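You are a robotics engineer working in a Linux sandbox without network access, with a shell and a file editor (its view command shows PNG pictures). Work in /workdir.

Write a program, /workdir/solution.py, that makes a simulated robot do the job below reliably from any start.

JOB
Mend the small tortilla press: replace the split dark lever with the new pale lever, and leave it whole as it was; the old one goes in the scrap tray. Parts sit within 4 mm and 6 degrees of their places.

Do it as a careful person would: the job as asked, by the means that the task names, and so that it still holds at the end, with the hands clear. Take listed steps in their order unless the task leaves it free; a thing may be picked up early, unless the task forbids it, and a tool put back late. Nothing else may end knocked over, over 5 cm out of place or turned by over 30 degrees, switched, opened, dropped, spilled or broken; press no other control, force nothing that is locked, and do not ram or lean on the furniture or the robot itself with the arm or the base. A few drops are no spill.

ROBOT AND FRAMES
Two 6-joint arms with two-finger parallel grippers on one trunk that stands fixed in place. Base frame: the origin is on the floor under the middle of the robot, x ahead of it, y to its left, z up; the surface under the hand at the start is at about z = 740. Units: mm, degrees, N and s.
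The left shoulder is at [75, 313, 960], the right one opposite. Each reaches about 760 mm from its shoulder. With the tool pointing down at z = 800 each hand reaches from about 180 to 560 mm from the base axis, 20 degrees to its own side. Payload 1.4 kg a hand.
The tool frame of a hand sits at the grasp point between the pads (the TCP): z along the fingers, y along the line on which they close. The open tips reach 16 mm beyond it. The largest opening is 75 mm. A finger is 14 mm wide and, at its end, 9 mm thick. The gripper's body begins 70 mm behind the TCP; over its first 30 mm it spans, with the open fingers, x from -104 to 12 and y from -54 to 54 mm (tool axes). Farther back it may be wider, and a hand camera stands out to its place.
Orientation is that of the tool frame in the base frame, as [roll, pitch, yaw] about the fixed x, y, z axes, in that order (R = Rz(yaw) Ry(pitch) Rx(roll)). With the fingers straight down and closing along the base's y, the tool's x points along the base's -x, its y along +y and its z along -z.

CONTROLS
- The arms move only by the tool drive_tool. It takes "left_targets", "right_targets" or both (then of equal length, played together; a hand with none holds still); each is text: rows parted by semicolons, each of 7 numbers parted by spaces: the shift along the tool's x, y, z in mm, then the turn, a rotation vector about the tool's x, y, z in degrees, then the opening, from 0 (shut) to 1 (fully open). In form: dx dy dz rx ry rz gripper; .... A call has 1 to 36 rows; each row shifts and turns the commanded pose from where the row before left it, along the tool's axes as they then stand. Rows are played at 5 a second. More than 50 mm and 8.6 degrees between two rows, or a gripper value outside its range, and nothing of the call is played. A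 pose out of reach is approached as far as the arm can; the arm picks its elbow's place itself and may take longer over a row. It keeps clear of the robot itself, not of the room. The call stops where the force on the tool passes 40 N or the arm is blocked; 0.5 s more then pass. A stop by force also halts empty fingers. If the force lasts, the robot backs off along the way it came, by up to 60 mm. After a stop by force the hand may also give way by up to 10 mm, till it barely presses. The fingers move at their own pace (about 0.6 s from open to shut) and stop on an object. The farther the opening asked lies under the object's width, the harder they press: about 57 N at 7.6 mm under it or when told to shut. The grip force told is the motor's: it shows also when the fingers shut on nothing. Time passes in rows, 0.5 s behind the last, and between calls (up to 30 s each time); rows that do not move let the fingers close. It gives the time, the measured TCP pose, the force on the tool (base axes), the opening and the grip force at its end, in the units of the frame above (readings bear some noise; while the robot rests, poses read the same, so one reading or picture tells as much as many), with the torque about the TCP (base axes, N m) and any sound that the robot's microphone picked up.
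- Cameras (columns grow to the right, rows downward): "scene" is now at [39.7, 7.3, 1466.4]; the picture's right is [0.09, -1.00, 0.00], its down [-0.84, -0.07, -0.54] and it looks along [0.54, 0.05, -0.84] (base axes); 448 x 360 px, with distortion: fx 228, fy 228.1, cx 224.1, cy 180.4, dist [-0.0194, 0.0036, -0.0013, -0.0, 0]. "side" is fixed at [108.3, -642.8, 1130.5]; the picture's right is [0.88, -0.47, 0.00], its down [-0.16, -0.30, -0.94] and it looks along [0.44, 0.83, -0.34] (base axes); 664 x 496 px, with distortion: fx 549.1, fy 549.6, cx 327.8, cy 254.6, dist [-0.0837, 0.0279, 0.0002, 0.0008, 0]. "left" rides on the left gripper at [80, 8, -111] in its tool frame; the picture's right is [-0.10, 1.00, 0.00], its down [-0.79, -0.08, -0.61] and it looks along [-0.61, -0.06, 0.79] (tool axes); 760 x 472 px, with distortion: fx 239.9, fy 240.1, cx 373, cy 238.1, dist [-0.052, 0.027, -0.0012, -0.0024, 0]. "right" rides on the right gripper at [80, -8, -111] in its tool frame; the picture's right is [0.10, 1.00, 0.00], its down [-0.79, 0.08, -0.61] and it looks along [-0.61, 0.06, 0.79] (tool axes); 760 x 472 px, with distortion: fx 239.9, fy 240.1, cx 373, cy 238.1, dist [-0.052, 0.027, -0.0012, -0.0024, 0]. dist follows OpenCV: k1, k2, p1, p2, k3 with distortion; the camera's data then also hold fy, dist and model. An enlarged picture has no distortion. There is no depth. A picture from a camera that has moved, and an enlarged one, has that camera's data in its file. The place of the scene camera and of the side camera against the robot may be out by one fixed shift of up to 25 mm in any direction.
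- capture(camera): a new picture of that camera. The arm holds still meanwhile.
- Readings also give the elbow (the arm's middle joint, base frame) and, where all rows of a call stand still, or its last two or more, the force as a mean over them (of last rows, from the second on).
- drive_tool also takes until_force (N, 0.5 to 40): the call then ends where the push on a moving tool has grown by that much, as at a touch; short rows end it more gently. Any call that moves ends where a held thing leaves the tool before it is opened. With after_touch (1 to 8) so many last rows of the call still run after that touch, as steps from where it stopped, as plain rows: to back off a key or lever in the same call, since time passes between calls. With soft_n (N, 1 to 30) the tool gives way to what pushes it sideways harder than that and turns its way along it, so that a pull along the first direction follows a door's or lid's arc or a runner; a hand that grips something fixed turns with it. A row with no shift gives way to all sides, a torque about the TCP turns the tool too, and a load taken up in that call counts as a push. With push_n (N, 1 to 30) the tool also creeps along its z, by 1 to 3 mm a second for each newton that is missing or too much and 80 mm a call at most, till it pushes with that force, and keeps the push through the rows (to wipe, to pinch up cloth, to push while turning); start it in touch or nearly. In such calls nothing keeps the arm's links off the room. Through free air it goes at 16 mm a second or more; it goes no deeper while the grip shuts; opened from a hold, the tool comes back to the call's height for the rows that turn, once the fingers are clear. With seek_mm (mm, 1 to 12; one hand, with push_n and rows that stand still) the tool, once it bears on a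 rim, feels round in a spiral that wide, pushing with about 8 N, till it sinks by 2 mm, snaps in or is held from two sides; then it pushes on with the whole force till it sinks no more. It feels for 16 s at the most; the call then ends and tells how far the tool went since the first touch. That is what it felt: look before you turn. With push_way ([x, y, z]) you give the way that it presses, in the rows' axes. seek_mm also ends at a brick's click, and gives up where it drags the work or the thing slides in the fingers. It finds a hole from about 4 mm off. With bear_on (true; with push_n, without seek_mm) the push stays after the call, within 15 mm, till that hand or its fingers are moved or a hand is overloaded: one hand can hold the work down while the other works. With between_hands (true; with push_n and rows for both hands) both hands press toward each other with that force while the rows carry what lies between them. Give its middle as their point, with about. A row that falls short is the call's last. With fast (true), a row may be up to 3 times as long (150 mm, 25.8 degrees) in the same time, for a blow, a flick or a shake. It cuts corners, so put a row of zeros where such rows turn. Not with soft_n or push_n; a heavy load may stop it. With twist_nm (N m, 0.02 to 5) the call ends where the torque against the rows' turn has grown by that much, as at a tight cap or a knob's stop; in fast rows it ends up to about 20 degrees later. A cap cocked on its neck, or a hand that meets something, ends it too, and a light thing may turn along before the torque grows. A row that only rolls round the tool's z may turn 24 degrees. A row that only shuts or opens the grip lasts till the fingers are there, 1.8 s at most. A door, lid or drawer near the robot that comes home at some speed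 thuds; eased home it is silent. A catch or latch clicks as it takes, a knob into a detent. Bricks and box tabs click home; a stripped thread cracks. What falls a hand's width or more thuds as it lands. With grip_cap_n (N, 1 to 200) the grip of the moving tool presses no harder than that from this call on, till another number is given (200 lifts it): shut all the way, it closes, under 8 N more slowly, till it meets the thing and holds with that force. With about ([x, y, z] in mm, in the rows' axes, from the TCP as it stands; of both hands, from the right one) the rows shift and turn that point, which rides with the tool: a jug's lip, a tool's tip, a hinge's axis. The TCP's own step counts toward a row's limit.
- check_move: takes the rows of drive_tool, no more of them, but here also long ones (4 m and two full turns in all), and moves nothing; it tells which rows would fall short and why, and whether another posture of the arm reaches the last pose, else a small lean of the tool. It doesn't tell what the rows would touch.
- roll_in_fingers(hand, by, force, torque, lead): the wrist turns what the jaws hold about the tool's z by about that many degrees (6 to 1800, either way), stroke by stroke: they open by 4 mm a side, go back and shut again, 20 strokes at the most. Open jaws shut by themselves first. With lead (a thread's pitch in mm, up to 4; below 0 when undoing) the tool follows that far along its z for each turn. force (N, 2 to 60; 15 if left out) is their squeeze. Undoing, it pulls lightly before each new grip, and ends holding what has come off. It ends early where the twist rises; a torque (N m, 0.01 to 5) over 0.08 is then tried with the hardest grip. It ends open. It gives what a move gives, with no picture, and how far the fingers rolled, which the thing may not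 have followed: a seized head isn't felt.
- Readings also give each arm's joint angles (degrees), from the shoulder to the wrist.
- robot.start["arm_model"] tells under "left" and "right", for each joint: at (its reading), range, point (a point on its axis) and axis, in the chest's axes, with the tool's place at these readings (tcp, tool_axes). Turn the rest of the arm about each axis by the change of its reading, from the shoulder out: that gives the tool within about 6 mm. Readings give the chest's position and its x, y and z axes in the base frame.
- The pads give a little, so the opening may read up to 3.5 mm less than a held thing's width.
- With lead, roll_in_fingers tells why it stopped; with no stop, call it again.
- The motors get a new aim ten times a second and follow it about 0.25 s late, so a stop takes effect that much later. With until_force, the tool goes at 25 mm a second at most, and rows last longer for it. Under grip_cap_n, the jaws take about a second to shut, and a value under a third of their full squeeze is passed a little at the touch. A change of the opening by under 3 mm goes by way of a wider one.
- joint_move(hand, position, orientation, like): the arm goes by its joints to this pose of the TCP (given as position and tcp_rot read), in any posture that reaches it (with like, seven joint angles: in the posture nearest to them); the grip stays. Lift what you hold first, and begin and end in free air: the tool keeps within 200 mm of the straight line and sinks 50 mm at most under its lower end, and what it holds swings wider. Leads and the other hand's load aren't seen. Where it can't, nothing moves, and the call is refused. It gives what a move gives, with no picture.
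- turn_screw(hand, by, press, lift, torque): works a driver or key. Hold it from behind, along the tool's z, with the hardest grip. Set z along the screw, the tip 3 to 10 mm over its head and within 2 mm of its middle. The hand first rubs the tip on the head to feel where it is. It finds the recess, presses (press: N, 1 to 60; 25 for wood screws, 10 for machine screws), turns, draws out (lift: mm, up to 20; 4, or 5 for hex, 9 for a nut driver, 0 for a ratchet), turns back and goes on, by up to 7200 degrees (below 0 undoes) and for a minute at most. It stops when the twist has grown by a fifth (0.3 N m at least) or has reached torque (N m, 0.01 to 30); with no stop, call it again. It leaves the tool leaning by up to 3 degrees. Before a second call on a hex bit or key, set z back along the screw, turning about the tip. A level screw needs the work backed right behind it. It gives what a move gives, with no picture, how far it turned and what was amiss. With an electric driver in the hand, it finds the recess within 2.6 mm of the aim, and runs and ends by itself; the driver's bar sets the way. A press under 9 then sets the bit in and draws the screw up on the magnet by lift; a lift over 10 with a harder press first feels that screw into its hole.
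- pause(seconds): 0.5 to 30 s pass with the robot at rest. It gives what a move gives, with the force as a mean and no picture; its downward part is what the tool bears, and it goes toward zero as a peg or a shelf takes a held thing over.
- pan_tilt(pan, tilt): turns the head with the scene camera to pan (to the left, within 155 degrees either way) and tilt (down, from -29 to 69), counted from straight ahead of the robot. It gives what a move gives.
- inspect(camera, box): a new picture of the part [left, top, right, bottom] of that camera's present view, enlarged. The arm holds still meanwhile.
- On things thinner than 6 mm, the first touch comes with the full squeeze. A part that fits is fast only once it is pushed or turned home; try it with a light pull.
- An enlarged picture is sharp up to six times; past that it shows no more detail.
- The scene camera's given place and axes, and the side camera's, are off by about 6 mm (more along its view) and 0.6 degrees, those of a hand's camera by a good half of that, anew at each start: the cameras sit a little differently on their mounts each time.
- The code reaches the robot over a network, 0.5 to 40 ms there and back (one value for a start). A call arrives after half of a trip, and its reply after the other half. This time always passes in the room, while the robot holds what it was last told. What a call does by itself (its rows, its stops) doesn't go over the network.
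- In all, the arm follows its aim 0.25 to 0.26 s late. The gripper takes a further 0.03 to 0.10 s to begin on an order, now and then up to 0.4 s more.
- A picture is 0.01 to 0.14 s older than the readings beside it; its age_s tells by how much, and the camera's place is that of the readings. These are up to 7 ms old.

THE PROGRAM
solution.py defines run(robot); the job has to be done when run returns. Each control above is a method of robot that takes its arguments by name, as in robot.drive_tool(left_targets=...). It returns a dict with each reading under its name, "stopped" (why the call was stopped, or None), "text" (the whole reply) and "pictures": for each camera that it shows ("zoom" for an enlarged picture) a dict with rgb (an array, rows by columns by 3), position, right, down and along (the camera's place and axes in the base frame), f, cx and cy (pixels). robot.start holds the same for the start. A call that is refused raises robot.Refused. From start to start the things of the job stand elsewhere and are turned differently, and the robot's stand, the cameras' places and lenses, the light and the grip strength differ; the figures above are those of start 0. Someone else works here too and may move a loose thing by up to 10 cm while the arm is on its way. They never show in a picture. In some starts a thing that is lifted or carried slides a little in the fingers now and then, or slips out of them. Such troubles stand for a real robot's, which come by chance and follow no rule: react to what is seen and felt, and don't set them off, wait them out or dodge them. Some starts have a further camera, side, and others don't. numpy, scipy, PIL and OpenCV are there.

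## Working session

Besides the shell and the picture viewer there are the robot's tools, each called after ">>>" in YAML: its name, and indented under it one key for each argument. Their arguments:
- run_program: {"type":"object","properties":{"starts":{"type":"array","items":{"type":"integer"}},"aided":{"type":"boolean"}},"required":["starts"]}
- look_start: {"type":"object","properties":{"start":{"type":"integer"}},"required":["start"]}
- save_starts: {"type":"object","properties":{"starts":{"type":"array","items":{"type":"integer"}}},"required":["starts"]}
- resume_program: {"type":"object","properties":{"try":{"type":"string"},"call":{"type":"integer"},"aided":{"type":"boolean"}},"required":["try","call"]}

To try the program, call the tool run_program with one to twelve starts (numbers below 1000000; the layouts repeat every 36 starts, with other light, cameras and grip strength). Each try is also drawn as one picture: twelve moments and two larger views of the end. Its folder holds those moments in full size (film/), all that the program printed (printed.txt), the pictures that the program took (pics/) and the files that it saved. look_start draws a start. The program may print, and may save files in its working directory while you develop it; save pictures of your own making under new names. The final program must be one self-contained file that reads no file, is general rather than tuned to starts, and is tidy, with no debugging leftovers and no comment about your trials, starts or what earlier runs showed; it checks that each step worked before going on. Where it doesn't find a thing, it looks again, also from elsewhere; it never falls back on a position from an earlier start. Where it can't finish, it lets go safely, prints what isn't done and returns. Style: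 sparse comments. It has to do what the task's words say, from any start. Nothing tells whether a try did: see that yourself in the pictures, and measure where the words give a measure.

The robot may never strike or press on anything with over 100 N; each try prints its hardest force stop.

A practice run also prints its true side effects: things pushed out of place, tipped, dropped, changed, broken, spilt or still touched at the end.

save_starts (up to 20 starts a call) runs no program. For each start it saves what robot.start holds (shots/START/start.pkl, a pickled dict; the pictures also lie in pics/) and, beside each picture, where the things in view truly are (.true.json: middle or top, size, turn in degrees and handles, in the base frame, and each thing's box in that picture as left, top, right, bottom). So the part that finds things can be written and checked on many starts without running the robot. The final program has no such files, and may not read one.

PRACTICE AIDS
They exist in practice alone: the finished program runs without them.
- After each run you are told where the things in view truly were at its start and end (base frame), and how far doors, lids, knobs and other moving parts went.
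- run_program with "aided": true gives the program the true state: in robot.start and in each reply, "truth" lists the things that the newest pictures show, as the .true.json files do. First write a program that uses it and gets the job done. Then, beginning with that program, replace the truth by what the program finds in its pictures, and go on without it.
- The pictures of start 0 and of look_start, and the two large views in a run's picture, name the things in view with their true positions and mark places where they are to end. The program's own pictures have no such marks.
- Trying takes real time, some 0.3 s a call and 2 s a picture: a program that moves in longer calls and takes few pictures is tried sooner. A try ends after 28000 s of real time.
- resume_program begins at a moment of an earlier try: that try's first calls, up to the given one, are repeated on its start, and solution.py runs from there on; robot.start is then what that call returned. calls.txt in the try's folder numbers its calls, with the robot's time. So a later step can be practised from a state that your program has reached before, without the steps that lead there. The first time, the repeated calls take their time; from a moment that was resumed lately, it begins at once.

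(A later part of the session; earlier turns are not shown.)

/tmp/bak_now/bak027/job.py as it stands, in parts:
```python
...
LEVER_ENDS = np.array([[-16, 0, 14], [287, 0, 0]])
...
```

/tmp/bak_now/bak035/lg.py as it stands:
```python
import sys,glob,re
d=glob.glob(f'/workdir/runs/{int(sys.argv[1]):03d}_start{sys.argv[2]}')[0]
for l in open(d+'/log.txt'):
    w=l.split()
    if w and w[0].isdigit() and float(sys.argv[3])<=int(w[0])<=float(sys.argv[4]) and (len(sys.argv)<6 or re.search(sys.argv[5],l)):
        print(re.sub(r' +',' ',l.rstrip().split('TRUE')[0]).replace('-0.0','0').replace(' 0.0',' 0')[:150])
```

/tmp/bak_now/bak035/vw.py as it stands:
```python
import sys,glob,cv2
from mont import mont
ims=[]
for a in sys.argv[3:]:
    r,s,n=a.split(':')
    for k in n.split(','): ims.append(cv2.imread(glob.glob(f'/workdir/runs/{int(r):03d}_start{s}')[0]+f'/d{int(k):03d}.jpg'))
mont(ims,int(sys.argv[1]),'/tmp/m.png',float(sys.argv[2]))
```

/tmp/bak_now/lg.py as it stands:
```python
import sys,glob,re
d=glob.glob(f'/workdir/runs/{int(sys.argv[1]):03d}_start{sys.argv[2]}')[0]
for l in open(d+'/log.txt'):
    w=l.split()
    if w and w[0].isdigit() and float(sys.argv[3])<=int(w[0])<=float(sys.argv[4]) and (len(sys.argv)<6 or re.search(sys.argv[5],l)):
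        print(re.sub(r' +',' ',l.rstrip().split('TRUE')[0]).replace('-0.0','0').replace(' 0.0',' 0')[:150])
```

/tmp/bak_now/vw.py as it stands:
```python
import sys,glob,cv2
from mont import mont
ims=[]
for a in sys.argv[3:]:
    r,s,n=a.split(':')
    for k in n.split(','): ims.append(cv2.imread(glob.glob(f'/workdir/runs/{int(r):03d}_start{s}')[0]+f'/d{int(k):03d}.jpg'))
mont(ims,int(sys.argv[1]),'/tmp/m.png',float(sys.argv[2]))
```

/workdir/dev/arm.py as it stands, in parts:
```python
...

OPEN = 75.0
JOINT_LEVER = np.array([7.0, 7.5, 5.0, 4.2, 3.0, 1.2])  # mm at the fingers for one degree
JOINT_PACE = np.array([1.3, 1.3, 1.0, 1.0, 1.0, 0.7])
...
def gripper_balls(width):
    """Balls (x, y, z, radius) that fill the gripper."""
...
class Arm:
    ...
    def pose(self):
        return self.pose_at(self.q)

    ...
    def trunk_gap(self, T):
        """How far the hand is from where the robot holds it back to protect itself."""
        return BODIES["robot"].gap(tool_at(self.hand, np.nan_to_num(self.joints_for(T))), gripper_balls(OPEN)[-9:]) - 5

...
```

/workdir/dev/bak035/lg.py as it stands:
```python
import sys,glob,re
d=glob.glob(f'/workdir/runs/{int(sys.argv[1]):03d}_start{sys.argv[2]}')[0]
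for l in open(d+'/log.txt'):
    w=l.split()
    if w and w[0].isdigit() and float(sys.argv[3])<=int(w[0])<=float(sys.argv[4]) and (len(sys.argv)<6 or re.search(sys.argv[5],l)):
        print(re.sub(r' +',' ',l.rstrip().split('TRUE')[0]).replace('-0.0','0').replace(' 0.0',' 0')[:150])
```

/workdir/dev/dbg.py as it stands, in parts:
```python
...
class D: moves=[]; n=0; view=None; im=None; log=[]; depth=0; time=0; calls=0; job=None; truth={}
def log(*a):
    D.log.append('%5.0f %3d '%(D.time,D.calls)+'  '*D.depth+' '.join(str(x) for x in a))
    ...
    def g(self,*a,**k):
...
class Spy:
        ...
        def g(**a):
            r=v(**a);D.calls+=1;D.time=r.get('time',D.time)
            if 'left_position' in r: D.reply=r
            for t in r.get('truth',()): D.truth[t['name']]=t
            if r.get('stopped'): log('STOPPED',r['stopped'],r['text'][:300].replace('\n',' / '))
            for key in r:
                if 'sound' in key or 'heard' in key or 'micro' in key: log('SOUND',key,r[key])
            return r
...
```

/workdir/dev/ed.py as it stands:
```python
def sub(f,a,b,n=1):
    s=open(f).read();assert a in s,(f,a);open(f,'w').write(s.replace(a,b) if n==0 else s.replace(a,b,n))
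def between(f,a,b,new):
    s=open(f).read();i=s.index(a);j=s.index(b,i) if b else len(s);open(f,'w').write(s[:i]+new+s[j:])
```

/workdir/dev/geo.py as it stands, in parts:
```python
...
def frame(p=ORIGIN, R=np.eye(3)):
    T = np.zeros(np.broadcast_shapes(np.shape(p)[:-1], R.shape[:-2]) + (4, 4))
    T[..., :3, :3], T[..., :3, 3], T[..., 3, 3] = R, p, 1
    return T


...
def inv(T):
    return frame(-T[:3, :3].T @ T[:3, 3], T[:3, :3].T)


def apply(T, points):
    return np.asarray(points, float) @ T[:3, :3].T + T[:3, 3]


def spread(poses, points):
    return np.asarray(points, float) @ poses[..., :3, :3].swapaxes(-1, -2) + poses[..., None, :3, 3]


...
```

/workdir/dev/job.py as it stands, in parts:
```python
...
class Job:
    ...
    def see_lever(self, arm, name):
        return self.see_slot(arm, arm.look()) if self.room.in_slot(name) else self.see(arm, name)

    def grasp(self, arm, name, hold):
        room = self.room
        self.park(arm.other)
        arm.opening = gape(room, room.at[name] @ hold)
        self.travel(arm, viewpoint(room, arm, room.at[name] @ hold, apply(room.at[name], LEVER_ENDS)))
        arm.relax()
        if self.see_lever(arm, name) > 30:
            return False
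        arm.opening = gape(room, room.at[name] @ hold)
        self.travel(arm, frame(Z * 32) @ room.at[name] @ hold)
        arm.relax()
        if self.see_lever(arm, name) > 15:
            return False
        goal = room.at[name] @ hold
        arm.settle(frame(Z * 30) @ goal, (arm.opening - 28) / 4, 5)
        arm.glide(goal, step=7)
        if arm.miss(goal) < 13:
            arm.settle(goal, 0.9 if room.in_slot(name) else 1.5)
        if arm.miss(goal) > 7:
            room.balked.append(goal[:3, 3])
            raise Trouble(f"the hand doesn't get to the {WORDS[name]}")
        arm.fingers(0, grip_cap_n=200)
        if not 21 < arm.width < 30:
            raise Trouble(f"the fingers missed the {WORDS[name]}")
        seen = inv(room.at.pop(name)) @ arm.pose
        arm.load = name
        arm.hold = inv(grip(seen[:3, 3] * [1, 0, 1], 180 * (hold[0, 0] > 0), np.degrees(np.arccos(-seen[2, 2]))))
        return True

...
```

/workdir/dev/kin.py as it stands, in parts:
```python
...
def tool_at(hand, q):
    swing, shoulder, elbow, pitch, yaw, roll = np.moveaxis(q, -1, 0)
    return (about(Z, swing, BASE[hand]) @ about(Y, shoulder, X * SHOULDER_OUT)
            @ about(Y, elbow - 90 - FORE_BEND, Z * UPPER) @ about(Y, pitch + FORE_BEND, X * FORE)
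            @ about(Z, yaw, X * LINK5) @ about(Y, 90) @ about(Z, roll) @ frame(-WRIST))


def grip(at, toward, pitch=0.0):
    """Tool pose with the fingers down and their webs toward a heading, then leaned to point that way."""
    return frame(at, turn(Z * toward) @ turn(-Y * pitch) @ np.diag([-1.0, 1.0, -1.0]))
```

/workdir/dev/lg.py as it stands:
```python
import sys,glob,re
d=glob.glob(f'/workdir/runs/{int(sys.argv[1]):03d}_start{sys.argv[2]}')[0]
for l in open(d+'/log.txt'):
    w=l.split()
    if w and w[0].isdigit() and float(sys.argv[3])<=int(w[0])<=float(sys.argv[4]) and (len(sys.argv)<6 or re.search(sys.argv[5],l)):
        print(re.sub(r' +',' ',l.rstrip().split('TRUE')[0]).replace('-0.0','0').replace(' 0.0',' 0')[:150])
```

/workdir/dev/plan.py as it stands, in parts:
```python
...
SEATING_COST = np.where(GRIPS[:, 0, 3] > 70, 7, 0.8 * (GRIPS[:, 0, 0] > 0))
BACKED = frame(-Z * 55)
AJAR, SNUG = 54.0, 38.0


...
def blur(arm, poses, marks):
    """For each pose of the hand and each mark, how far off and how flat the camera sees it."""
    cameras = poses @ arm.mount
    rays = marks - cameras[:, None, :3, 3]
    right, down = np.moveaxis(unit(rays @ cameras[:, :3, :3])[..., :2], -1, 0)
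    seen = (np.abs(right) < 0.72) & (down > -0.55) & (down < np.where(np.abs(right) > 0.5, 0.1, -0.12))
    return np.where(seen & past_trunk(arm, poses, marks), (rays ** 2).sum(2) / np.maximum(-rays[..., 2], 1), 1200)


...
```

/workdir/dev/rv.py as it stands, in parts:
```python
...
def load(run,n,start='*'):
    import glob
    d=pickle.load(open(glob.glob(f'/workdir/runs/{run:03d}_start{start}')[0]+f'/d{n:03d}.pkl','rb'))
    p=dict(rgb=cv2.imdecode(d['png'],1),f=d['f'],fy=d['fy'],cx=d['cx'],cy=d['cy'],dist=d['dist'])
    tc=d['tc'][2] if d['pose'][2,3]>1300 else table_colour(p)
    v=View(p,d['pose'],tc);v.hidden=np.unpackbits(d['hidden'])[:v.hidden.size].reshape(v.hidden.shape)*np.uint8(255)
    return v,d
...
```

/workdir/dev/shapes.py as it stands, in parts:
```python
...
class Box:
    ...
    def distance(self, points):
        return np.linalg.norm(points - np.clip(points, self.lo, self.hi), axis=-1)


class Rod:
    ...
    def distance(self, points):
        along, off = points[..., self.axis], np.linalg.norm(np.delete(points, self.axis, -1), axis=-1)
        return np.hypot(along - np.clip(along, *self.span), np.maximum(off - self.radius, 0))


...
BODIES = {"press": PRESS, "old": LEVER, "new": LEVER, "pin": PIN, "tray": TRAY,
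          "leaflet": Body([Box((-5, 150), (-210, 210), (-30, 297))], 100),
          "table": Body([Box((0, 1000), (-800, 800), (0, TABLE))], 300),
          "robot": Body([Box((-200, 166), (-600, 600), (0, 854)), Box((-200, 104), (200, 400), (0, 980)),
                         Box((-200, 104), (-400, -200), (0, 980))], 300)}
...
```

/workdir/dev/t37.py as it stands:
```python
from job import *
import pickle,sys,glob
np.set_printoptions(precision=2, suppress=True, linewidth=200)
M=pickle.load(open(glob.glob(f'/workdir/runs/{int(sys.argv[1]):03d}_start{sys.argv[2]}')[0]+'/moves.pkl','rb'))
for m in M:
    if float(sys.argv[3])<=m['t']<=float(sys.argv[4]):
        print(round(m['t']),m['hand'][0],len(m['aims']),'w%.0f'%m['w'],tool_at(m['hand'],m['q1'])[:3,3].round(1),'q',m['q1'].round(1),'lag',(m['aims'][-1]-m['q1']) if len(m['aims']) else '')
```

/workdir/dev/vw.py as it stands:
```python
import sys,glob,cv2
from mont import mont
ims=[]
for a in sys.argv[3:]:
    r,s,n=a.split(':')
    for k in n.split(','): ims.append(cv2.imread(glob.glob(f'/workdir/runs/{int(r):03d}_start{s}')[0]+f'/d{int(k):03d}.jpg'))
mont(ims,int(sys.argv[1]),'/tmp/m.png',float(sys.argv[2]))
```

>>> run_program:
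  starts: [120,121,122,123,124,125,126,127,128,129,130,131]
  aided: true

```text
start 120: the program ran to its end; ended at 314 s after 179 calls; force stops 0; side effects: none; picture: runs/041_start120/film.png
truly, at the start (base frame, mm): small tortilla press middle [369.0, 54.0, 798.0], turned -89.0 degrees; new pale lever middle [418.0, -159.0, 754.0], turned -171.0 degrees; red-knobbed pivot pin middle [358.0, 174.0, 838.0], turned -89.0 degrees; split dark lever middle [370.0, 39.0, 838.0], turned -89.0 degrees; mend tray top [412.0, -300.0, 744.0], turned -90.0 degrees; small tortilla press lid middle [367.0, 62.0, 797.0], turned to -0.0 degrees (shut 0.0, open 105.0); scrap tray middle [412.0, -300.0, 757.0], turned -90.0 degrees
truly, at the end (base frame, mm): small tortilla press middle [369.0, 54.0, 798.0], turned -89.0 degrees; new pale lever middle [370.0, 38.0, 838.0], turned -89.0 degrees; red-knobbed pivot pin middle [358.0, 174.0, 838.0], turned -89.0 degrees; split dark lever middle [409.0, -300.0, 758.0], turned -179.0 degrees; mend tray top [412.0, -300.0, 744.0], turned -90.0 degrees; scrap tray middle [412.0, -300.0, 757.0], turned -90.0 degrees
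truly, parts that move: small tortilla press lid turns from 0 (shut) to 105 (open) degrees: -0 at the start, -0 to -0 on the way, -0 at the end
Done: the pale lever is pinned in the press and the dark one lies in the scrap tray.

start 121: the program ran to its end; ended at 411 s after 238 calls; force stops 0; side effects: none; picture: runs/041_start121/film.png
truly, at the start (base frame, mm): small tortilla press middle [537.0, 56.0, 798.0], turned -72.0 degrees; new pale lever middle [511.0, -180.0, 754.0], turned 172.0 degrees; red-knobbed pivot pin middle [493.0, 168.0, 838.0], turned -72.0 degrees; split dark lever middle [542.0, 41.0, 838.0], turned -72.0 degrees; mend tray top [512.0, -300.0, 744.0], turned -90.0 degrees; small tortilla press lid middle [533.0, 63.0, 797.0], turned to -0.0 degrees (shut 0.0, open 105.0); scrap tray middle [512.0, -300.0, 757.0], turned -90.0 degrees
truly, at the end (base frame, mm): small tortilla press middle [537.0, 56.0, 798.0], turned -72.0 degrees; new pale lever middle [542.0, 41.0, 838.0], turned -72.0 degrees; red-knobbed pivot pin middle [493.0, 168.0, 838.0], turned -72.0 degrees; split dark lever middle [511.0, -302.0, 758.0], turned -180.0 degrees; mend tray top [512.0, -300.0, 744.0], turned -90.0 degrees; scrap tray middle [512.0, -300.0, 757.0], turned -90.0 degrees
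truly, parts that move: small tortilla press lid turns from 0 (shut) to 105 (open) degrees: -0 at the start, -0 to -0 on the way, -0 at the end
Done: the pale lever is pinned in the press and the dark one lies in the scrap tray.

start 122: the program ran to its end; ended at 322 s after 187 calls; force stops 0; side effects: none; picture: runs/041_start122/film.png
truly, at the start (base frame, mm): small tortilla press middle [434.0, 12.0, 798.0], turned -83.0 degrees; new pale lever middle [424.0, -181.0, 754.0], turned -3.0 degrees; red-knobbed pivot pin middle [410.0, 130.0, 838.0], turned -83.0 degrees; split dark lever middle [436.0, -3.0, 838.0], turned -83.0 degrees; mend tray top [412.0, -300.0, 744.0], turned -90.0 degrees; small tortilla press lid middle [431.0, 20.0, 797.0], turned to -0.0 degrees (shut 0.0, open 105.0); scrap tray middle [412.0, -300.0, 757.0], turned -90.0 degrees; leaflet middle [733.0, 16.0, 873.0], turned -100.0 degrees
truly, at the end (base frame, mm): small tortilla press middle [434.0, 12.0, 798.0], turned -83.0 degrees; new pale lever middle [437.0, -3.0, 838.0], turned -83.0 degrees; red-knobbed pivot pin middle [411.0, 130.0, 838.0], turned -83.0 degrees; split dark lever middle [408.0, -303.0, 758.0], turned 180.0 degrees; mend tray top [412.0, -300.0, 744.0], turned -90.0 degrees; scrap tray middle [412.0, -300.0, 757.0], turned -90.0 degrees
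truly, parts that move: small tortilla press lid turns from 0 (shut) to 105 (open) degrees: -0 at the start, -0 to -0 on the way, -0 at the end
Done: the pale lever is pinned in the press and the dark one lies in the scrap tray.

start 123: the program ran to its end; ended at 465 s after 286 calls; force stops 0; side effects: none; picture: runs/041_start123/film.png
truly, at the start (base frame, mm): small tortilla press middle [509.0, 170.0, 798.0], turned -112.0 degrees; new pale lever middle [498.0, -51.0, 754.0], turned 5.0 degrees; red-knobbed pivot pin middle [546.0, 285.0, 838.0], turned -112.0 degrees; split dark lever middle [504.0, 156.0, 838.0], turned -112.0 degrees; mend tray top [512.0, -200.0, 744.0], turned -90.0 degrees; small tortilla press lid middle [510.0, 179.0, 797.0], turned to -0.0 degrees (shut 0.0, open 105.0); scrap tray middle [512.0, -200.0, 757.0], turned -90.0 degrees
truly, at the end (base frame, mm): small tortilla press middle [509.0, 170.0, 798.0], turned -112.0 degrees; new pale lever middle [503.0, 156.0, 838.0], turned -113.0 degrees; red-knobbed pivot pin middle [547.0, 285.0, 838.0], turned -112.0 degrees; split dark lever middle [515.0, -201.0, 758.0], turned 0.0 degrees; mend tray top [512.0, -200.0, 744.0], turned -90.0 degrees; small tortilla press lid middle [511.0, 179.0, 797.0], turned to -0.0 degrees (shut 0.0, open 105.0)
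truly, parts that move: small tortilla press lid turns from 0 (shut) to 105 (open) degrees: -0 at the start, -0 to -0 on the way, -0 at the end
Done: the pale lever is pinned in the press and the dark one lies in the scrap tray.

start 124: the program ran to its end; ended at 406 s after 231 calls; force stops 0; side effects: none; picture: runs/041_start124/film.png
truly, at the start (base frame, mm): small tortilla press middle [416.0, 170.0, 798.0], turned -93.0 degrees; new pale lever middle [521.0, -22.0, 754.0], turned -179.0 degrees; red-knobbed pivot pin middle [414.0, 290.0, 838.0], turned -93.0 degrees; split dark lever middle [415.0, 154.0, 838.0], turned -93.0 degrees; mend tray top [462.0, -150.0, 744.0], turned -90.0 degrees; small tortilla press lid middle [414.0, 178.0, 797.0], turned to -0.0 degrees (shut 0.0, open 105.0); scrap tray middle [462.0, -150.0, 757.0], turned -90.0 degrees
truly, at the end (base frame, mm): small tortilla press middle [416.0, 170.0, 798.0], turned -93.0 degrees; new pale lever middle [415.0, 154.0, 838.0], turned -93.0 degrees; red-knobbed pivot pin middle [414.0, 290.0, 838.0], turned -93.0 degrees; split dark lever middle [472.0, -153.0, 758.0], turned 0.0 degrees; mend tray top [462.0, -150.0, 744.0], turned -90.0 degrees; small tortilla press lid middle [414.0, 178.0, 797.0], turned to -0.0 degrees (shut 0.0, open 105.0)
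truly, parts that move: small tortilla press lid turns from 0 (shut) to 105 (open) degrees: -0 at the start, -0 to -0 on the way, -0 at the end
t210 see_load Setback: the pale lever has left the fingers.
Done: the pale lever is pinned in the press and the dark one lies in the scrap tray.

start 125: the program ran to its end; ended at 360 s after 211 calls; force stops 0; side effects: none; picture: runs/041_start125/film.png
truly, at the start (base frame, mm): small tortilla press middle [472.0, 144.0, 798.0], turned -78.0 degrees; new pale lever middle [475.0, -76.0, 754.0], turned -8.0 degrees; red-knobbed pivot pin middle [439.0, 259.0, 838.0], turned -78.0 degrees; split dark lever middle [475.0, 128.0, 838.0], turned -78.0 degrees; mend tray top [512.0, -200.0, 744.0], turned -90.0 degrees; small tortilla press lid middle [468.0, 151.0, 797.0], turned to -0.0 degrees (shut 0.0, open 105.0); scrap tray middle [512.0, -200.0, 757.0], turned -90.0 degrees
truly, at the end (base frame, mm): small tortilla press middle [472.0, 144.0, 798.0], turned -78.0 degrees; new pale lever middle [475.0, 128.0, 838.0], turned -79.0 degrees; red-knobbed pivot pin middle [440.0, 259.0, 838.0], turned -78.0 degrees; split dark lever middle [513.0, -209.0, 758.0], turned 0.0 degrees; mend tray top [512.0, -200.0, 744.0], turned -90.0 degrees; small tortilla press lid middle [468.0, 151.0, 797.0], turned to -0.0 degrees (shut 0.0, open 105.0); scrap tray middle [512.0, -200.0, 757.0], turned -90.0 degrees
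truly, parts that move: small tortilla press lid turns from 0 (shut) to 105 (open) degrees: -0 at the start, -0 to -0 on the way, -0 at the end
Done: the pale lever is pinned in the press and the dark one lies in the scrap tray.

start 126: the program ran to its end; ended at 666 s after 371 calls; force stops 0; side effects: none; picture: runs/041_start126/film.png
truly, at the start (base frame, mm): small tortilla press middle [533.0, 69.0, 798.0], turned -50.0 degrees; new pale lever middle [547.0, -141.0, 754.0], turned 6.0 degrees; red-knobbed pivot pin middle [449.0, 155.0, 838.0], turned -50.0 degrees; split dark lever middle [543.0, 57.0, 838.0], turned -50.0 degrees; mend tray top [512.0, -250.0, 744.0], turned -90.0 degrees; small tortilla press lid middle [526.0, 74.0, 797.0], turned to -0.0 degrees (shut 0.0, open 105.0); scrap tray middle [512.0, -250.0, 757.0], turned -90.0 degrees
truly, at the end (base frame, mm): small tortilla press middle [533.0, 69.0, 798.0], turned -50.0 degrees; new pale lever middle [542.0, 57.0, 838.0], turned -50.0 degrees; red-knobbed pivot pin middle [449.0, 155.0, 838.0], turned -50.0 degrees; split dark lever middle [519.0, -253.0, 758.0], turned 0.0 degrees; mend tray top [512.0, -250.0, 744.0], turned -90.0 degrees; scrap tray middle [512.0, -250.0, 757.0], turned -90.0 degrees
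truly, parts that move: small tortilla press lid turns from 0 (shut) to 105 (open) degrees: -0 at the start, -0 to -0 on the way, -0 at the end
t167 scrap Setback: the right arm fell short: stopped in row 9 (right hand): the held thing left the tool; the commanded pose is now the measured one.
t214 grasp Setback: the dark lever isn't where it was.
t401 lift Setback: the pale lever doesn't come up.
t454 seat Setback: the left arm fell short: stopped in row 7 (left hand): the held thing left the tool; the commanded pose is now the measured one.
Done: the pale lever is pinned in the press and the dark one lies in the scrap tray.

start 127: the program ran to its end; ended at 308 s after 182 calls; force stops 0; side effects: none; picture: runs/041_start127/film.png
truly, at the start (base frame, mm): small tortilla press middle [438.0, 68.0, 798.0], turned -84.0 degrees; new pale lever middle [252.0, -33.0, 754.0], turned -74.0 degrees; red-knobbed pivot pin middle [416.0, 187.0, 838.0], turned -84.0 degrees; split dark lever middle [439.0, 53.0, 838.0], turned -84.0 degrees; mend tray top [362.0, -300.0, 744.0], turned -90.0 degrees; scrap tray middle [362.0, -300.0, 757.0], turned -90.0 degrees; small tortilla press lid middle [435.0, 76.0, 797.0], turned to -0.0 degrees (shut 0.0, open 105.0); leaflet middle [672.0, 2.0, 873.0], turned -85.0 degrees
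truly, at the end (base frame, mm): small tortilla press middle [438.0, 68.0, 798.0], turned -84.0 degrees; new pale lever middle [439.0, 53.0, 838.0], turned -84.0 degrees; red-knobbed pivot pin middle [416.0, 187.0, 838.0], turned -83.0 degrees; split dark lever middle [360.0, -299.0, 758.0], turned -180.0 degrees; mend tray top [362.0, -300.0, 744.0], turned -90.0 degrees; scrap tray middle [362.0, -300.0, 757.0], turned -90.0 degrees
truly, parts that move: small tortilla press lid turns from 0 (shut) to 105 (open) degrees: -0 at the start, -0 to -0 on the way, -0 at the end
Done: the pale lever is pinned in the press and the dark one lies in the scrap tray.

start 128: the program ran to its end; ended at 701 s after 371 calls; force stops 0; side effects: none; picture: runs/041_start128/film.png
truly, at the start (base frame, mm): small tortilla press middle [371.0, 204.0, 798.0], turned -147.0 degrees; new pale lever middle [397.0, -59.0, 754.0], turned -9.0 degrees; red-knobbed pivot pin middle [467.0, 276.0, 838.0], turned -147.0 degrees; split dark lever middle [358.0, 195.0, 838.0], turned -147.0 degrees; mend tray top [362.0, -200.0, 744.0], turned -90.0 degrees; small tortilla press lid middle [376.0, 210.0, 797.0], turned to -0.0 degrees (shut 0.0, open 105.0); scrap tray middle [362.0, -200.0, 757.0], turned -90.0 degrees
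truly, at the end (base frame, mm): small tortilla press middle [371.0, 204.0, 798.0], turned -147.0 degrees; new pale lever middle [358.0, 196.0, 838.0], turned -148.0 degrees; red-knobbed pivot pin middle [467.0, 276.0, 838.0], turned -147.0 degrees; split dark lever middle [358.0, -199.0, 758.0], turned -180.0 degrees; mend tray top [362.0, -200.0, 744.0], turned -90.0 degrees; small tortilla press lid middle [377.0, 210.0, 797.0], turned to -0.0 degrees (shut 0.0, open 105.0); scrap tray middle [362.0, -200.0, 757.0], turned -90.0 degrees
truly, parts that move: small tortilla press lid turns from 0 (shut) to 105 (open) degrees: -0 at the start, -0 to -0 on the way, -0 at the end
t184 grasp Setback: the pale lever isn't where it was.
t269 grasp Setback: the left arm fell short: out of reach.
t307 grasp Setback: the left arm fell short: out of reach.
t347 grasp Setback: the left arm fell short: out of reach.
t481 bring Setback: something is in the lever's way.
Done: the pale lever is pinned in the press and the dark one lies in the scrap tray.

start 129: the program ran to its end; ended at 356 s after 207 calls; force stops 0; side effects: none; picture: runs/041_start129/film.png
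truly, at the start (base frame, mm): small tortilla press middle [500.0, 98.0, 798.0], turned -42.0 degrees; new pale lever middle [513.0, -102.0, 754.0], turned 0.0 degrees; red-knobbed pivot pin middle [406.0, 173.0, 838.0], turned -42.0 degrees; split dark lever middle [512.0, 88.0, 838.0], turned -42.0 degrees; mend tray top [462.0, -250.0, 744.0], turned -90.0 degrees; small tortilla press lid middle [493.0, 102.0, 797.0], turned to -0.0 degrees (shut 0.0, open 105.0); scrap tray middle [462.0, -250.0, 757.0], turned -90.0 degrees
truly, at the end (base frame, mm): small tortilla press middle [500.0, 98.0, 798.0], turned -42.0 degrees; new pale lever middle [512.0, 88.0, 838.0], turned -43.0 degrees; red-knobbed pivot pin middle [406.0, 173.0, 838.0], turned -42.0 degrees; split dark lever middle [450.0, -254.0, 758.0], turned -179.0 degrees; mend tray top [462.0, -250.0, 744.0], turned -90.0 degrees; scrap tray middle [462.0, -250.0, 757.0], turned -90.0 degrees
truly, parts that move: small tortilla press lid turns from 0 (shut) to 105 (open) degrees: -0 at the start, -0 to -0 on the way, -0 at the end
Done: the pale lever is pinned in the press and the dark one lies in the scrap tray.

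start 130: the program ran to its end; ended at 451 s after 249 calls; force stops 0; side effects: none; picture: runs/041_start130/film.png
truly, at the start (base frame, mm): small tortilla press middle [519.0, 76.0, 798.0], turned -124.0 degrees; new pale lever middle [540.0, -161.0, 754.0], turned 2.0 degrees; red-knobbed pivot pin middle [579.0, 180.0, 838.0], turned -124.0 degrees; split dark lever middle [510.0, 63.0, 838.0], turned -124.0 degrees; mend tray top [512.0, -250.0, 744.0], turned -90.0 degrees; small tortilla press lid middle [522.0, 83.0, 797.0], turned to -0.0 degrees (shut 0.0, open 105.0); scrap tray middle [512.0, -250.0, 757.0], turned -90.0 degrees
truly, at the end (base frame, mm): small tortilla press middle [496.0, 89.0, 798.0], turned -125.0 degrees; new pale lever middle [486.0, 77.0, 838.0], turned -125.0 degrees; red-knobbed pivot pin middle [558.0, 192.0, 838.0], turned -125.0 degrees; split dark lever middle [512.0, -249.0, 758.0], turned -180.0 degrees; mend tray top [512.0, -250.0, 744.0], turned -90.0 degrees; scrap tray middle [512.0, -250.0, 757.0], turned -90.0 degrees
truly, parts that move: small tortilla press lid turns from 0 (shut) to 105 (open) degrees: -0 at the start, -0 to 1.1 on the way, -0 at the end
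Done: the pale lever is pinned in the press and the dark one lies in the scrap tray.

start 131: the program ran to its end; ended at 318 s after 203 calls; force stops 0; side effects: none; picture: runs/041_start131/film.png
truly, at the start (base frame, mm): small tortilla press middle [524.0, 213.0, 798.0], turned -84.0 degrees; new pale lever middle [434.0, -43.0, 754.0], turned 0.0 degrees; red-knobbed pivot pin middle [504.0, 331.0, 838.0], turned -84.0 degrees; split dark lever middle [526.0, 197.0, 838.0], turned -84.0 degrees; mend tray top [462.0, -150.0, 744.0], turned -90.0 degrees; small tortilla press lid middle [522.0, 221.0, 797.0], turned to -0.0 degrees (shut 0.0, open 105.0); scrap tray middle [462.0, -150.0, 757.0], turned -90.0 degrees
truly, at the end (base frame, mm): small tortilla press middle [524.0, 213.0, 798.0], turned -84.0 degrees; new pale lever middle [526.0, 197.0, 838.0], turned -85.0 degrees; red-knobbed pivot pin middle [504.0, 331.0, 838.0], turned -84.0 degrees; split dark lever middle [463.0, -146.0, 758.0], turned 1.0 degrees; mend tray top [462.0, -150.0, 744.0], turned -90.0 degrees; small tortilla press lid middle [522.0, 221.0, 797.0], turned to -0.0 degrees (shut 0.0, open 105.0)
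truly, parts that move: small tortilla press lid turns from 0 (shut) to 105 (open) degrees: -0 at the start, -0 to -0 on the way, -0 at the end
Done: the pale lever is pinned in the press and the dark one lies in the scrap tray.
```

```bash
cd /workdir/dev; python3 lg.py 41 128 180 485 'plan|!!|hunt new|new q|fingers 0|hold|STOP|bring' | cut -c1-130 | uniq | head -42; python3 t37.py 41 128 262 270;  python3 t37.py 41 128 466 482 | tail -8
```

```text
 184 87 #17 new q0.12 c04 d 1.6 1.2 2.4 0 -0.1 -0.3
 184 87 !! grasp Trouble("the pale lever isn't where it was")
 198 94 hunt new [374.3 45.8 754. ] 13.8 [([368.0, 28.0, 754.0], 14.0)]
 198 95 hunt new [371.8 44.9 754. ] 13.8 [([368.0, 28.0, 754.0], 14.0)]
 215 101 plan left x 120.0 tw 0 p 17 from [241.4 12.9 754. ] 14 to [240.2 -40.5 754. ] 30 relay
 231 104 #23 new q0.89 c0.91 d 0.3 -2.9 1.7 0.1 0.4 0
 236 107 #24 new q0.87 c0.97 d -1.5 1.6 1.2 0 0.1 -0.2
 244 114 fingers 0 27.2 60.0
 247 116 #25 new q0.90 c0.96 d 1.6 0.9 2.8 0.2 0.7 -0.3
 247 116 hold [120.3 -0.2 7.9] pitch 17.9 w 27.1 on press 351.3 100.5 -38.9 -1.8 1.4 160.7
 249 118 #26 new q0.85 c0.96 d 0 0 0.1 0.1 -0.2 0.1
 249 118 hold [120.3 -0.3 7.5] pitch 17.8 w 27.1 on press 377.4 147.0 -42.9 0.1 0.1 177.5
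 260 126 plan left x 62.0 tw 180 p 17 from [240.2 -40.5 754. ] 30 to [479. 289.3 838. ] -147 seat
 269 129 !! grasp Trouble('the left arm fell short: out of reach')
 284 137 hunt new [355.6 32.2 754. ] 30.2 [([350.0, 15.0, 754.0], 30.0)]
 284 138 hunt new [354.1 31.9 754. ] 30.1 [([350.0, 15.0, 754.0], 30.0)]
 301 144 plan left x 62.0 tw 180 p 24 from [237.9 -35.6 754. ] 30 to [479.1 289.2 838. ] -147 seat
 308 147 !! grasp Trouble('the left arm fell short: out of reach')
 322 155 hunt new [355.5 32.2 754. ] 30.2 [([350.0, 15.0, 754.0], 30.0)]
 322 156 hunt new [354.1 31.9 754. ] 30.1 [([350.0, 15.0, 754.0], 30.0)]
 341 162 plan left x 62.0 tw 180 p 17 from [237.9 -35.6 754. ] 30 to [478.9 289.4 838. ] -147 seat
 347 165 !! grasp Trouble('the left arm fell short: out of reach')
 362 173 hunt new [355.5 32.2 754. ] 30.2 [([350.0, 15.0, 754.0], 30.0)]
 362 174 hunt new [354. 31.8 754. ] 30.1 [([350.0, 15.0, 754.0], 30.0)]
 380 180 plan left x 62.0 tw 180 p 30 from [237.9 -35.6 754. ] 30 to [478.9 289.6 838. ] -147 seat
 386 183 #42 new q0.96 c0.55 d -1.2 -3.6 4.5 -0.1 0.2 0
 390 186 #43 new q0.91 c0.91 d -11.6 2.3 -0.7 -0.1 0.2 -0.1
 397 191 fingers 0 27.4 59.5
 400 193 #44 new q0.57 c0.88 d -0.3 -0.1 1.6 0 1.4 0.1
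 400 193 hold [62.5 0. 8.1] pitch 28.7 w 27.4 on press 391.8 140.8 -44.5 -2.8 0.8 177.4
 410 197 #45 new q0.43 c0.85 d -11.8 0.5 -3.0 0 -0.8 -0.1
 410 197 hold [62.5 0. 8.1] pitch 28.7 w 27.4 on press 67.9 7.2 49.6 -0.4 -0.2 15.8
 416 201 #46 new q0.46 c0.75 d 1.5 0 -0.6 0 -0.3 -0.1
 416 201 hold [62.5 0. 8.1] pitch 28.7 w 27.4 on press 44.5 0.2 2.9 -0.1 0.4 16.0
 416 201 bring
 428 206 #47 new q0.49 c0.82 d 0.6 0 0.3 0 0.3 0.1
 428 206 hold [62.5 0. 8.1] pitch 28.7 w 27.4 on press 21.0 4.1 1.0 -0.2 -0.5 4.9
 434 210 #48 new q0.46 c0.81 d 1.2 0 -0.5 0 -0.2 0
 434 210 hold [62.5 0. 8.1] pitch 28.7 w 27.4 on press 44.0 0.2 1.8 -0.2 0.1 16.0
 434 210 bring
 447 216 #49 new q0.48 c0.88 d -1.9 0.1 -5.5 0 -1.9 0.1
 447 216 hold [62.5 0. 8.1] pitch 28.7 w 27.4 on press 22.0 3.9 -0.4 -0.3 -1.6 4.1
269 l 32 w54 [ 227.6 -115.7  839. ] q [-67.   40.1  81.6  52.5 -17.5  81.5] lag [-0.68  3.6   2.8  -5.48 -1.24  0.85]
270 l 1 w54 [ 227.5 -115.6  838.9] q [-67.   40.1  81.6  52.5 -17.5  81.5] lag [-0.11 -0.01  0.04 -0.03 -0.01  0.02]
474 l 2 w27 [405.3 219.6 850.5] q [-15.8  12.8 122.   23.8  16.1 -44.7] lag [ 2.5   1.79  0.01 -5.41  4.56 -0.07]
475 l 2 w27 [405.1 219.7 850.6] q [-15.7  12.8 121.9  24.   15.9 -44.7] lag [ 2.58  0.06  0.05 -5.52  4.57 -0.92]
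476 l 2 w27 [405.2 219.7 850.6] q [-15.6  12.8 121.9  23.9  15.8 -44.7] lag [ 2.51  0.78 -0.06 -5.46  4.75 -1.1 ]
478 l 2 w27 [405.2 219.3 850.7] q [-15.7  12.8 121.9  23.9  15.9 -44.9] lag [ 0.3   1.01  0.01 -5.42  5.97 -1.5 ]
479 l 2 w27 [405.1 219.3 850.7] q [-15.7  12.8 121.9  23.9  15.9 -44.8] lag [ 1.6   1.16  0.03 -5.45  4.77 -0.09]
480 l 2 w27 [405.4 219.8 850.7] q [-15.7  12.8 121.9  23.9  15.9 -44.6] lag [ 2.5   1.31  0.01 -5.4   4.76 -0.15]
481 l 2 w27 [405.3 219.7 850.7] q [-15.6  12.8 121.9  23.9  15.8 -44.6] lag [ 2.52  1.47  0.03 -5.41  4.87 -1.13]
482 l 1 w27 [404.1 219.  850.8] q [-15.6  12.7 121.9  24.2  15.5 -44.6] lag [ 0.18  0.11  0.03 -0.32  0.23 -0.03]
```

```bash
cd /workdir/dev; python3 lg.py 41 126 372 402 'plan|!!|new q|settle|fingers 0|hold|STOP' | cut -c1-130; python3 t37.py 41 126 393 399
```

```text
 377 194 #43 new q0.94 c0.89 d -0.2 -3.8 6.6 0.1 0.3 0
 381 197 #44 new q0.93 c0.90 d 0.5 -0.6 -1.1 0 -0.4 -0.2
 383 198 settle 7.2 [5.4 4.7 0.4] F [2.4, -4.7, 0.1]
 389 203 settle 1.8 [-0.7 -0.9 -1.2] F [2.9, -6.3, 0.7]
 390 204 fingers 0 26.9 57.3
 393 206 #45 new q0.24 c0.60 d -1.2 0.5 1.7 0 1.6 -0.3
 393 206 hold [62.1 0. 9.7] pitch 24.6 w 26.9 on press 133.2 -323.0 -42.5 0.8 1.1 50.4
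 401 210 !! lift Trouble("the pale lever doesn't come up")
396 l 8 w27 [ 349.8 -145.4  785.1] q [-59.   63.9  50.8  53.8  19.3 -59.2] lag [-0.    3.96  1.04 -5.47 -0.    0.  ]
397 l 0 w37 [ 351.7 -148.4  761.5] q [-59.   66.4  51.4  50.3  19.3 -59.2] lag 
398 l 0 w53 [ 350.2 -142.   761.2] q [-59.   66.4  51.4  51.7  20.  -58.8] lag 
```

```bash
cd /workdir/dev; python3 vw.py 3 0.62 41:126:44,45 41:128:45,47,49,50; python3 lg.py 41 128 447 483 | cut -c1-120 | head -14; python3 t37.py 41 128 259 269
```

```text
 447 216 #49 new q0.48 c0.88 d -1.9 0.1 -5.5 0 -1.9 0.1
 447 216 hold [62.5 0. 8.1] pitch 28.7 w 27.4 on press 22.0 3.9 -0.4 -0.3 -1.6 4.1
 447 216 #49 press q0.69 c0.41 d -1.2 -1.5 0.8 -0.1 0.1 0.3
 453 219 settle 1.9 [-1.2 -0.4 1.4] F [-0.8, -0.4, -0.6]
 453 220 #50 new q0.44 c0.78 d 1.3 -0.1 -0.4 0 -0.1 0
 453 220 hold [62.5 0. 8.1] pitch 28.7 w 27.4 on press 42.7 0.1 2.4 -0.1 0.1 16.2
 453 220 #50 press q0.71 c0.51 d 1.4 0.9 -1.2 0.1 -0.2 -0.2
 457 223 settle 1.0 [ 0.7 -0.4 0.5] F [-0.1, -1.1, 1.3]
 457 224 #51 new q0.47 c0.80 d 1.0 0 -0.2 0 0 0
 457 224 hold [62.5 0. 8.1] pitch 28.7 w 27.4 on press 44.6 0.8 2.5 -0.3 0.2 16.1
 457 224 #51 press q0.72 c0.52 d 1.5 0.5 0.3 0 0.2 -0.1
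 457 224 bring
 461 227 settle 1.1 [-0.6 -0.8 0.3] F [1.9, -0.3, -0.9]
 468 229 #52 new q0.49 c0.81 d 0.7 0 0.4 0 0.4 0
260 l 6 w54 [330.1 -12.8 811.8] q [-49.9  34.1  98.7  39.8  16.4 -80.6] lag [ 0.   -1.68 -1.33  1.13  0.   -0.09]
269 l 32 w54 [ 227.6 -115.7  839. ] q [-67.   40.1  81.6  52.5 -17.5  81.5] lag [-0.68  3.6   2.8  -5.48 -1.24  0.85]
```

View /tmp/m.png

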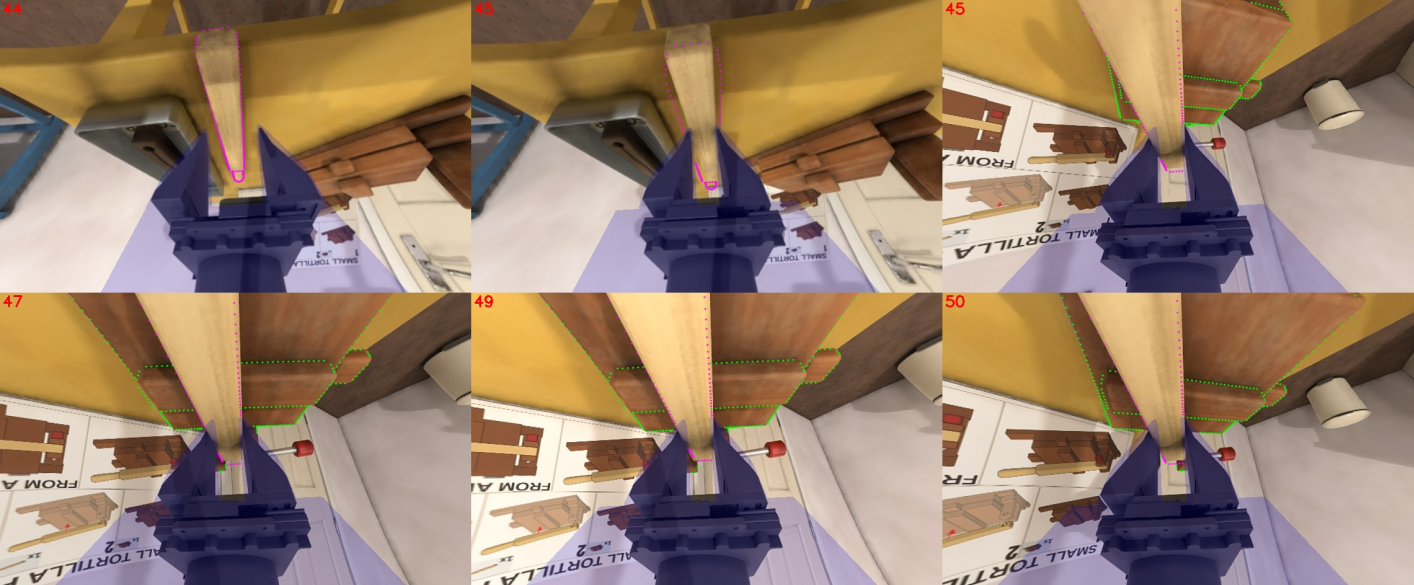

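```bash
cd /workdir/dev; cat > t41.py <<'E'
from job import *
import pickle,sys,glob,re
np.set_printoptions(precision=0, suppress=True, linewidth=200)
B=np.vstack([gripper_balls(54)[:14],gripper_balls(75)[14:]])
for d in sorted(glob.glob('/workdir/runs/03[6-9]_*')+glob.glob('/workdir/runs/04*_*')):
    try: L=open(d+'/log.txt').read()
    except: continue
    M=pickle.load(open(d+'/moves.pkl','rb'))
    for t,h in re.findall(r'^ *(\d+).*the (\w+) arm fell short: out of reach',L,re.M):
        m=min((m for m in M if m['hand']==h and len(m['aims'])),key=lambda m:abs(m['t']-int(t))+(len(m['aims'])==1)*2)
        out=[]
        for q in (m['q1'],m['aims'][-1]):
            T=tool_at(h,q);g=BODIES['robot'].distance(apply(T,B[:,:3]))-B[:,3];k=g.argmin()
            out.append('%s gap %.0f ball %s at %s tips %.0f'%(T[:3,3],g[k],B[k],apply(T,B[k,:3]),g[:14].min()))
        print(d[-12:],t,h[0],m['q1'],*out,sep=' | ')
E
python3 t41.py
```

```text
/037_start92 | 232 | l | [-66.  39.  87.  48. -17.  84.] | [ 233. -102.  824.] gap 14 ball [-39. -34. -27.  11.] at [190. -85. 860.] tips 14 | [ 224. -103.  803.] gap -2 ball [-61. -36. -51.  18.] at [169. -88. 870.] tips -2
/038_start90 | 166 | r | [ 81.  49.  38.  56.   4. -11.] | [148. 265. 991.] gap 7 ball [ 0. 31. 11.  6.] at [117. 270. 981.] tips 7 | [ 227. -484.  985.] gap 70 ball [  84.    0. -117.   24.] at [ 143. -399. 1066.] tips 123
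040_start110 | 198 | l | [-62.  63.  54.  60.  19. -81.] | [ 304. -142.  773.] gap 4 ball [  84.    0. -117.   24.] at [ 193. -181.  857.] tips 104 | [ 292. -141.  772.] gap -8 ball [  84.    0. -117.   24.] at [ 182. -180.  857.] tips 94
041_start128 | 269 | l | [-67.  40.  82.  53. -17.  81.] | [ 228. -116.  839.] gap 17 ball [-39. -34. -27.  11.] at [ 184. -100.  875.] tips 17 | [ 219. -118.  802.] gap -4 ball [-61. -36. -51.  18.] at [ 164. -105.  868.] tips -4
041_start128 | 308 | l | [-64.  40.  87.  46. -24.  84.] | [ 225. -111.  818.] gap 9 ball [-39. -34. -27.  11.] at [186. -93. 857.] tips 9 | [ 221. -124.  814.] gap 6 ball [-39. -34. -27.  11.] at [ 183. -105.  853.] tips 6
041_start128 | 347 | l | [-67.  30.  95.  49. -17.  81.] | [215. -76. 854.] gap 14 ball [-19. -31.  -6.   6.] at [184. -58. 863.] tips 14 | [201. -90. 851.] gap 2 ball [-19. -31.  -6.   6.] at [171. -71. 860.] tips 2
```

```bash
cd /workdir/dev; cat > t42.py <<'E'
from job import *
import pickle,sys,glob,re
np.set_printoptions(precision=0, suppress=True, linewidth=200)
rows=[]
for d in sorted(glob.glob('/workdir/runs/03[6-9]_*')+glob.glob('/workdir/runs/04*_*')):
    try: M=pickle.load(open(d+'/moves.pkl','rb'))
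    except: continue
    best=None
    for m in M:
        B=gripper_balls(75)[:14];T=tool_at(m['hand'],np.vstack([m['q1'],*m['aims'][:-3]]))
        g=BODIES['robot'].distance(spread(T,B[:,:3]))-B[:,3];i,k=np.unravel_index(g.argmin(),g.shape)
        if best is None or g.min()<best[0]: best=(g.min(),d[-12:],round(m['t']),i,B[k],apply(T[i],B[k,:3]))
    rows.append(best)
for r in sorted(rows,key=lambda r:r[0])[:12]: print('%.0f'%r[0],*r[1:])
E
python3 t42.py
```

```text
-3 /038_start90 167 0 [ 0. 42. 11.  6.] [107. 270. 980.]
3 041_start128 309 0 [-39. -44. -27.  11.] [180. -84. 856.]
5 /038_start91 304 2 [ -6. -46. -44.  14.] [185.  21. 822.]
5 041_start127 164 2 [ -6. -46. -44.  14.] [185.  24. 817.]
7 /037_start92 268 0 [-39. -44. -27.  11.] [184. -69. 853.]
18 /037_start94 355 0 [ -6. -46. -44.  14.] [198. -77. 858.]
19 039_start105 136 0 [ -6. -46. -44.  14.] [199.   3. 844.]
25 040_start119 124 0 [-61. -46. -51.  18.] [ 206. -168.  869.]
27 /037_start90 799 0 [ -6.  46. -44.  14.] [144. 192. 970.]
33 039_start107 431 0 [ -6.  46. -44.  14.] [201. 199. 886.]
38 041_start129 142 33 [ -6.  46. -44.  14.] [213.  82. 875.]
40 /037_start93 120 0 [-61. -46. -51.  18.] [224. -21. 840.]
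```

```bash
cd /workdir/dev; python3 t37.py 38 90 156 172 | cut -c1-150; grep -n "16[0-7]\.[0-9] s" ../runs/038_start90/calls.txt; python3 - <<'E'
from job import *
import pickle
np.set_printoptions(precision=0, suppress=True, linewidth=200)
for m in pickle.load(open('/workdir/runs/038_start90/moves.pkl','rb')):
    if 162<m['t']<167 and m['hand']=='right': print(m['q0'],m['a0'],m['aims'][::5],sep='\n')
E
```

```text
158 r 9 w27 [329.6 217.2 815.6] q [62.3 59.5 55.9 33.   2.5 -7.5] lag [ 0.   -3.07 -2.19  1.18 -0.03  0.12]
161 l 1 w54 [244.7 475.  983.8] q [ 44.9 -13.8 115.9  56.9  -2.   -0.7] lag [ 0.18 -0.06  0.5  -0.14  0.11 -0.07]
163 r 1 w38 [197.5 254.7 969.9] q [75.7 47.3 45.3 50.4  3.8 -9.9] lag [-13.91  -8.78  19.16  -7.9   -1.56   2.83]
166 r 41 w38 [148.  264.9 991.2] q [ 80.7  48.6  38.3  55.6   4.4 -11.2] lag [-127.41  -63.1    77.76    2.49   -5.4     8.16]
166 l 1 w54 [244.8 475.1 983.8] q [ 44.9 -13.8 115.9  56.9  -2.   -0.7] lag [ 0.18 -0.02  0.05 -0.    0.01 -0.07]
167 r 1 w38 [147.9 264.9 991.2] q [ 80.7  48.6  38.3  55.6   4.4 -11.2] lag [ 0.17  0.02 -0.06  0.04  0.    0.07]
84:84 160.7 s drive_tool
85:85 161.4 s drive_tool
86:86 162.7 s drive_tool
87:87 164.1 s drive_tool
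88:88 164.9 s joint_move
89:89 165.6 s joint_move
90:90 166.3 s drive_tool
91:91 167.1 s drive_tool
[62. 39. 64. 43.  2. -7.]
[47. 30. 81. 34.  0. -4.]
[[62. 38. 64. 43.  2. -7.]]
[ 76.  47.  45.  50.   4. -10.]
[62. 38. 64. 43.  2. -7.]
[[ 72.  43.  48.  52.   3.  -9.]
 [ 57.  35.  57.  53.   2.  -8.]
 [ 42.  28.  65.  53.   2.  -7.]
 [ 26.  21.  74.  54.   1.  -7.]
 [ 11.  13.  83.  55.   1.  -6.]
 [ -4.   6.  92.  56.   0.  -5.]
 [-19.  -1. 100.  57.  -0.  -4.]
 [-35.  -9. 109.  57.  -1.  -4.]
 [-47. -15. 116.  58.  -1.  -3.]]
```

```bash
cd /workdir/dev; cat > /tmp/p.py <<'E'
from ed import *
sub('arm.py','gripper_balls(OPEN)[-9:]) - 5','gripper_balls(AJAR)) - 5')
sub('arm.py','OPEN = 75.0\n','OPEN, AJAR, SNUG = 75.0, 54.0, 38.0\n')
sub('plan.py','AJAR, SNUG = 54.0, 38.0\n','')
sub('plan.py','-rays[..., 2], 1), 1200)','-rays[..., 2], 1), UNSEEN)')
sub('plan.py','BACKED = frame(-Z * 55)\n','BACKED = frame(-Z * 55)\nUNSEEN = 1200.0\n')
sub('job.py','''        if self.see_lever(arm, name) > 15:
            return False
        goal =''','''        from_above = room.at[name]
        if self.see_lever(arm, name) > 15:
            return False
        if blur(arm, arm.pose[None], apply(from_above, LEVER_ENDS)).min() >= UNSEEN:
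            room.at[name] = room.at[name] @ frame(X * (inv(room.at[name]) @ from_above)[0, 3])
        goal =''')
E
PYTHONPATH=. python3 /tmp/p.py; python3 - <<'E'
from job import *
import pickle
class A: pass
a=A();a.origin=np.zeros(3)
d=pickle.load(open('/workdir/runs/041_start128/d043.pkl','rb'))
a.mount=frame((80,8,-111),np.column_stack([[-0.10,1,0],[-0.79,-0.08,-0.61],[-0.61,-0.06,0.79]]))
L=frame((500,0,754))
for x in (5,62,80,120,160,190,262):
    for tw in (0,180):
        print(x,tw,[int(blur(a,(frame(Z*32)@L@grip((x,0,8),tw,p))[None],apply(L,LEVER_ENDS)).min()) for p in (0,10,17,24,30,35,40,45)])
E
time python3 t32.py 2>&1 | tail -8 | cut -c1-170
```

```text
5 0 [162, 170, 180, 195, 214, 236, 269, 320]
5 180 [1200, 1200, 1200, 1200, 1200, 389, 456, 411]
62 0 [1200, 1200, 1200, 1200, 1200, 1200, 1200, 117]
62 180 [1200, 1200, 1200, 1200, 1200, 1200, 1200, 1200]
80 0 [1200, 1200, 1200, 1200, 1200, 1200, 1200, 1200]
80 180 [1200, 1200, 1200, 1200, 1200, 1200, 1200, 1200]
120 0 [1200, 1200, 1200, 1200, 1200, 1200, 1200, 1200]
120 180 [1200, 1200, 1200, 1200, 1200, 1200, 1200, 1200]
160 0 [1200, 1200, 1200, 1200, 1200, 1200, 1200, 1200]
160 180 [1200, 1200, 1200, 1200, 1200, 1200, 1200, 1200]
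190 0 [1200, 1200, 1200, 1200, 1200, 1200, 1200, 932]
190 180 [1200, 1200, 1200, 1200, 1200, 1200, 1200, 1200]
262 0 [1200, 1200, 269, 297, 330, 365, 412, 475]
262 180 [171, 175, 180, 189, 200, 213, 231, 258]
27 x513 c1.8 |o l120/0/24 r |o r120/180/24 |n l62/0/24
28 x440 c1.8 |o l120/0/24 r |o r120/180/24 |n r120/0/17 r |n l62/0/24
29 x399 c1.8 |o l62/0/35 e41 |n l62/0/24
31 x467 c1.8 |o l120/0/17 r |o r120/180/24 |n l62/0/24
32 x526 c1.9 |o r160/180/35 e42 |n l62/0/24
33 x353 c1.8 |o l120/0/17 r |o r120/180/24 |n l62/0/24
34 x418 c1.8 |o r120/180/24 |n r120/0/17 r |n l62/0/24
35 x347 c1.8 |o r120/180/24 |n l62/0/0
real	2m8.065s
user	1m33.769s
sys	0m28.611s
```

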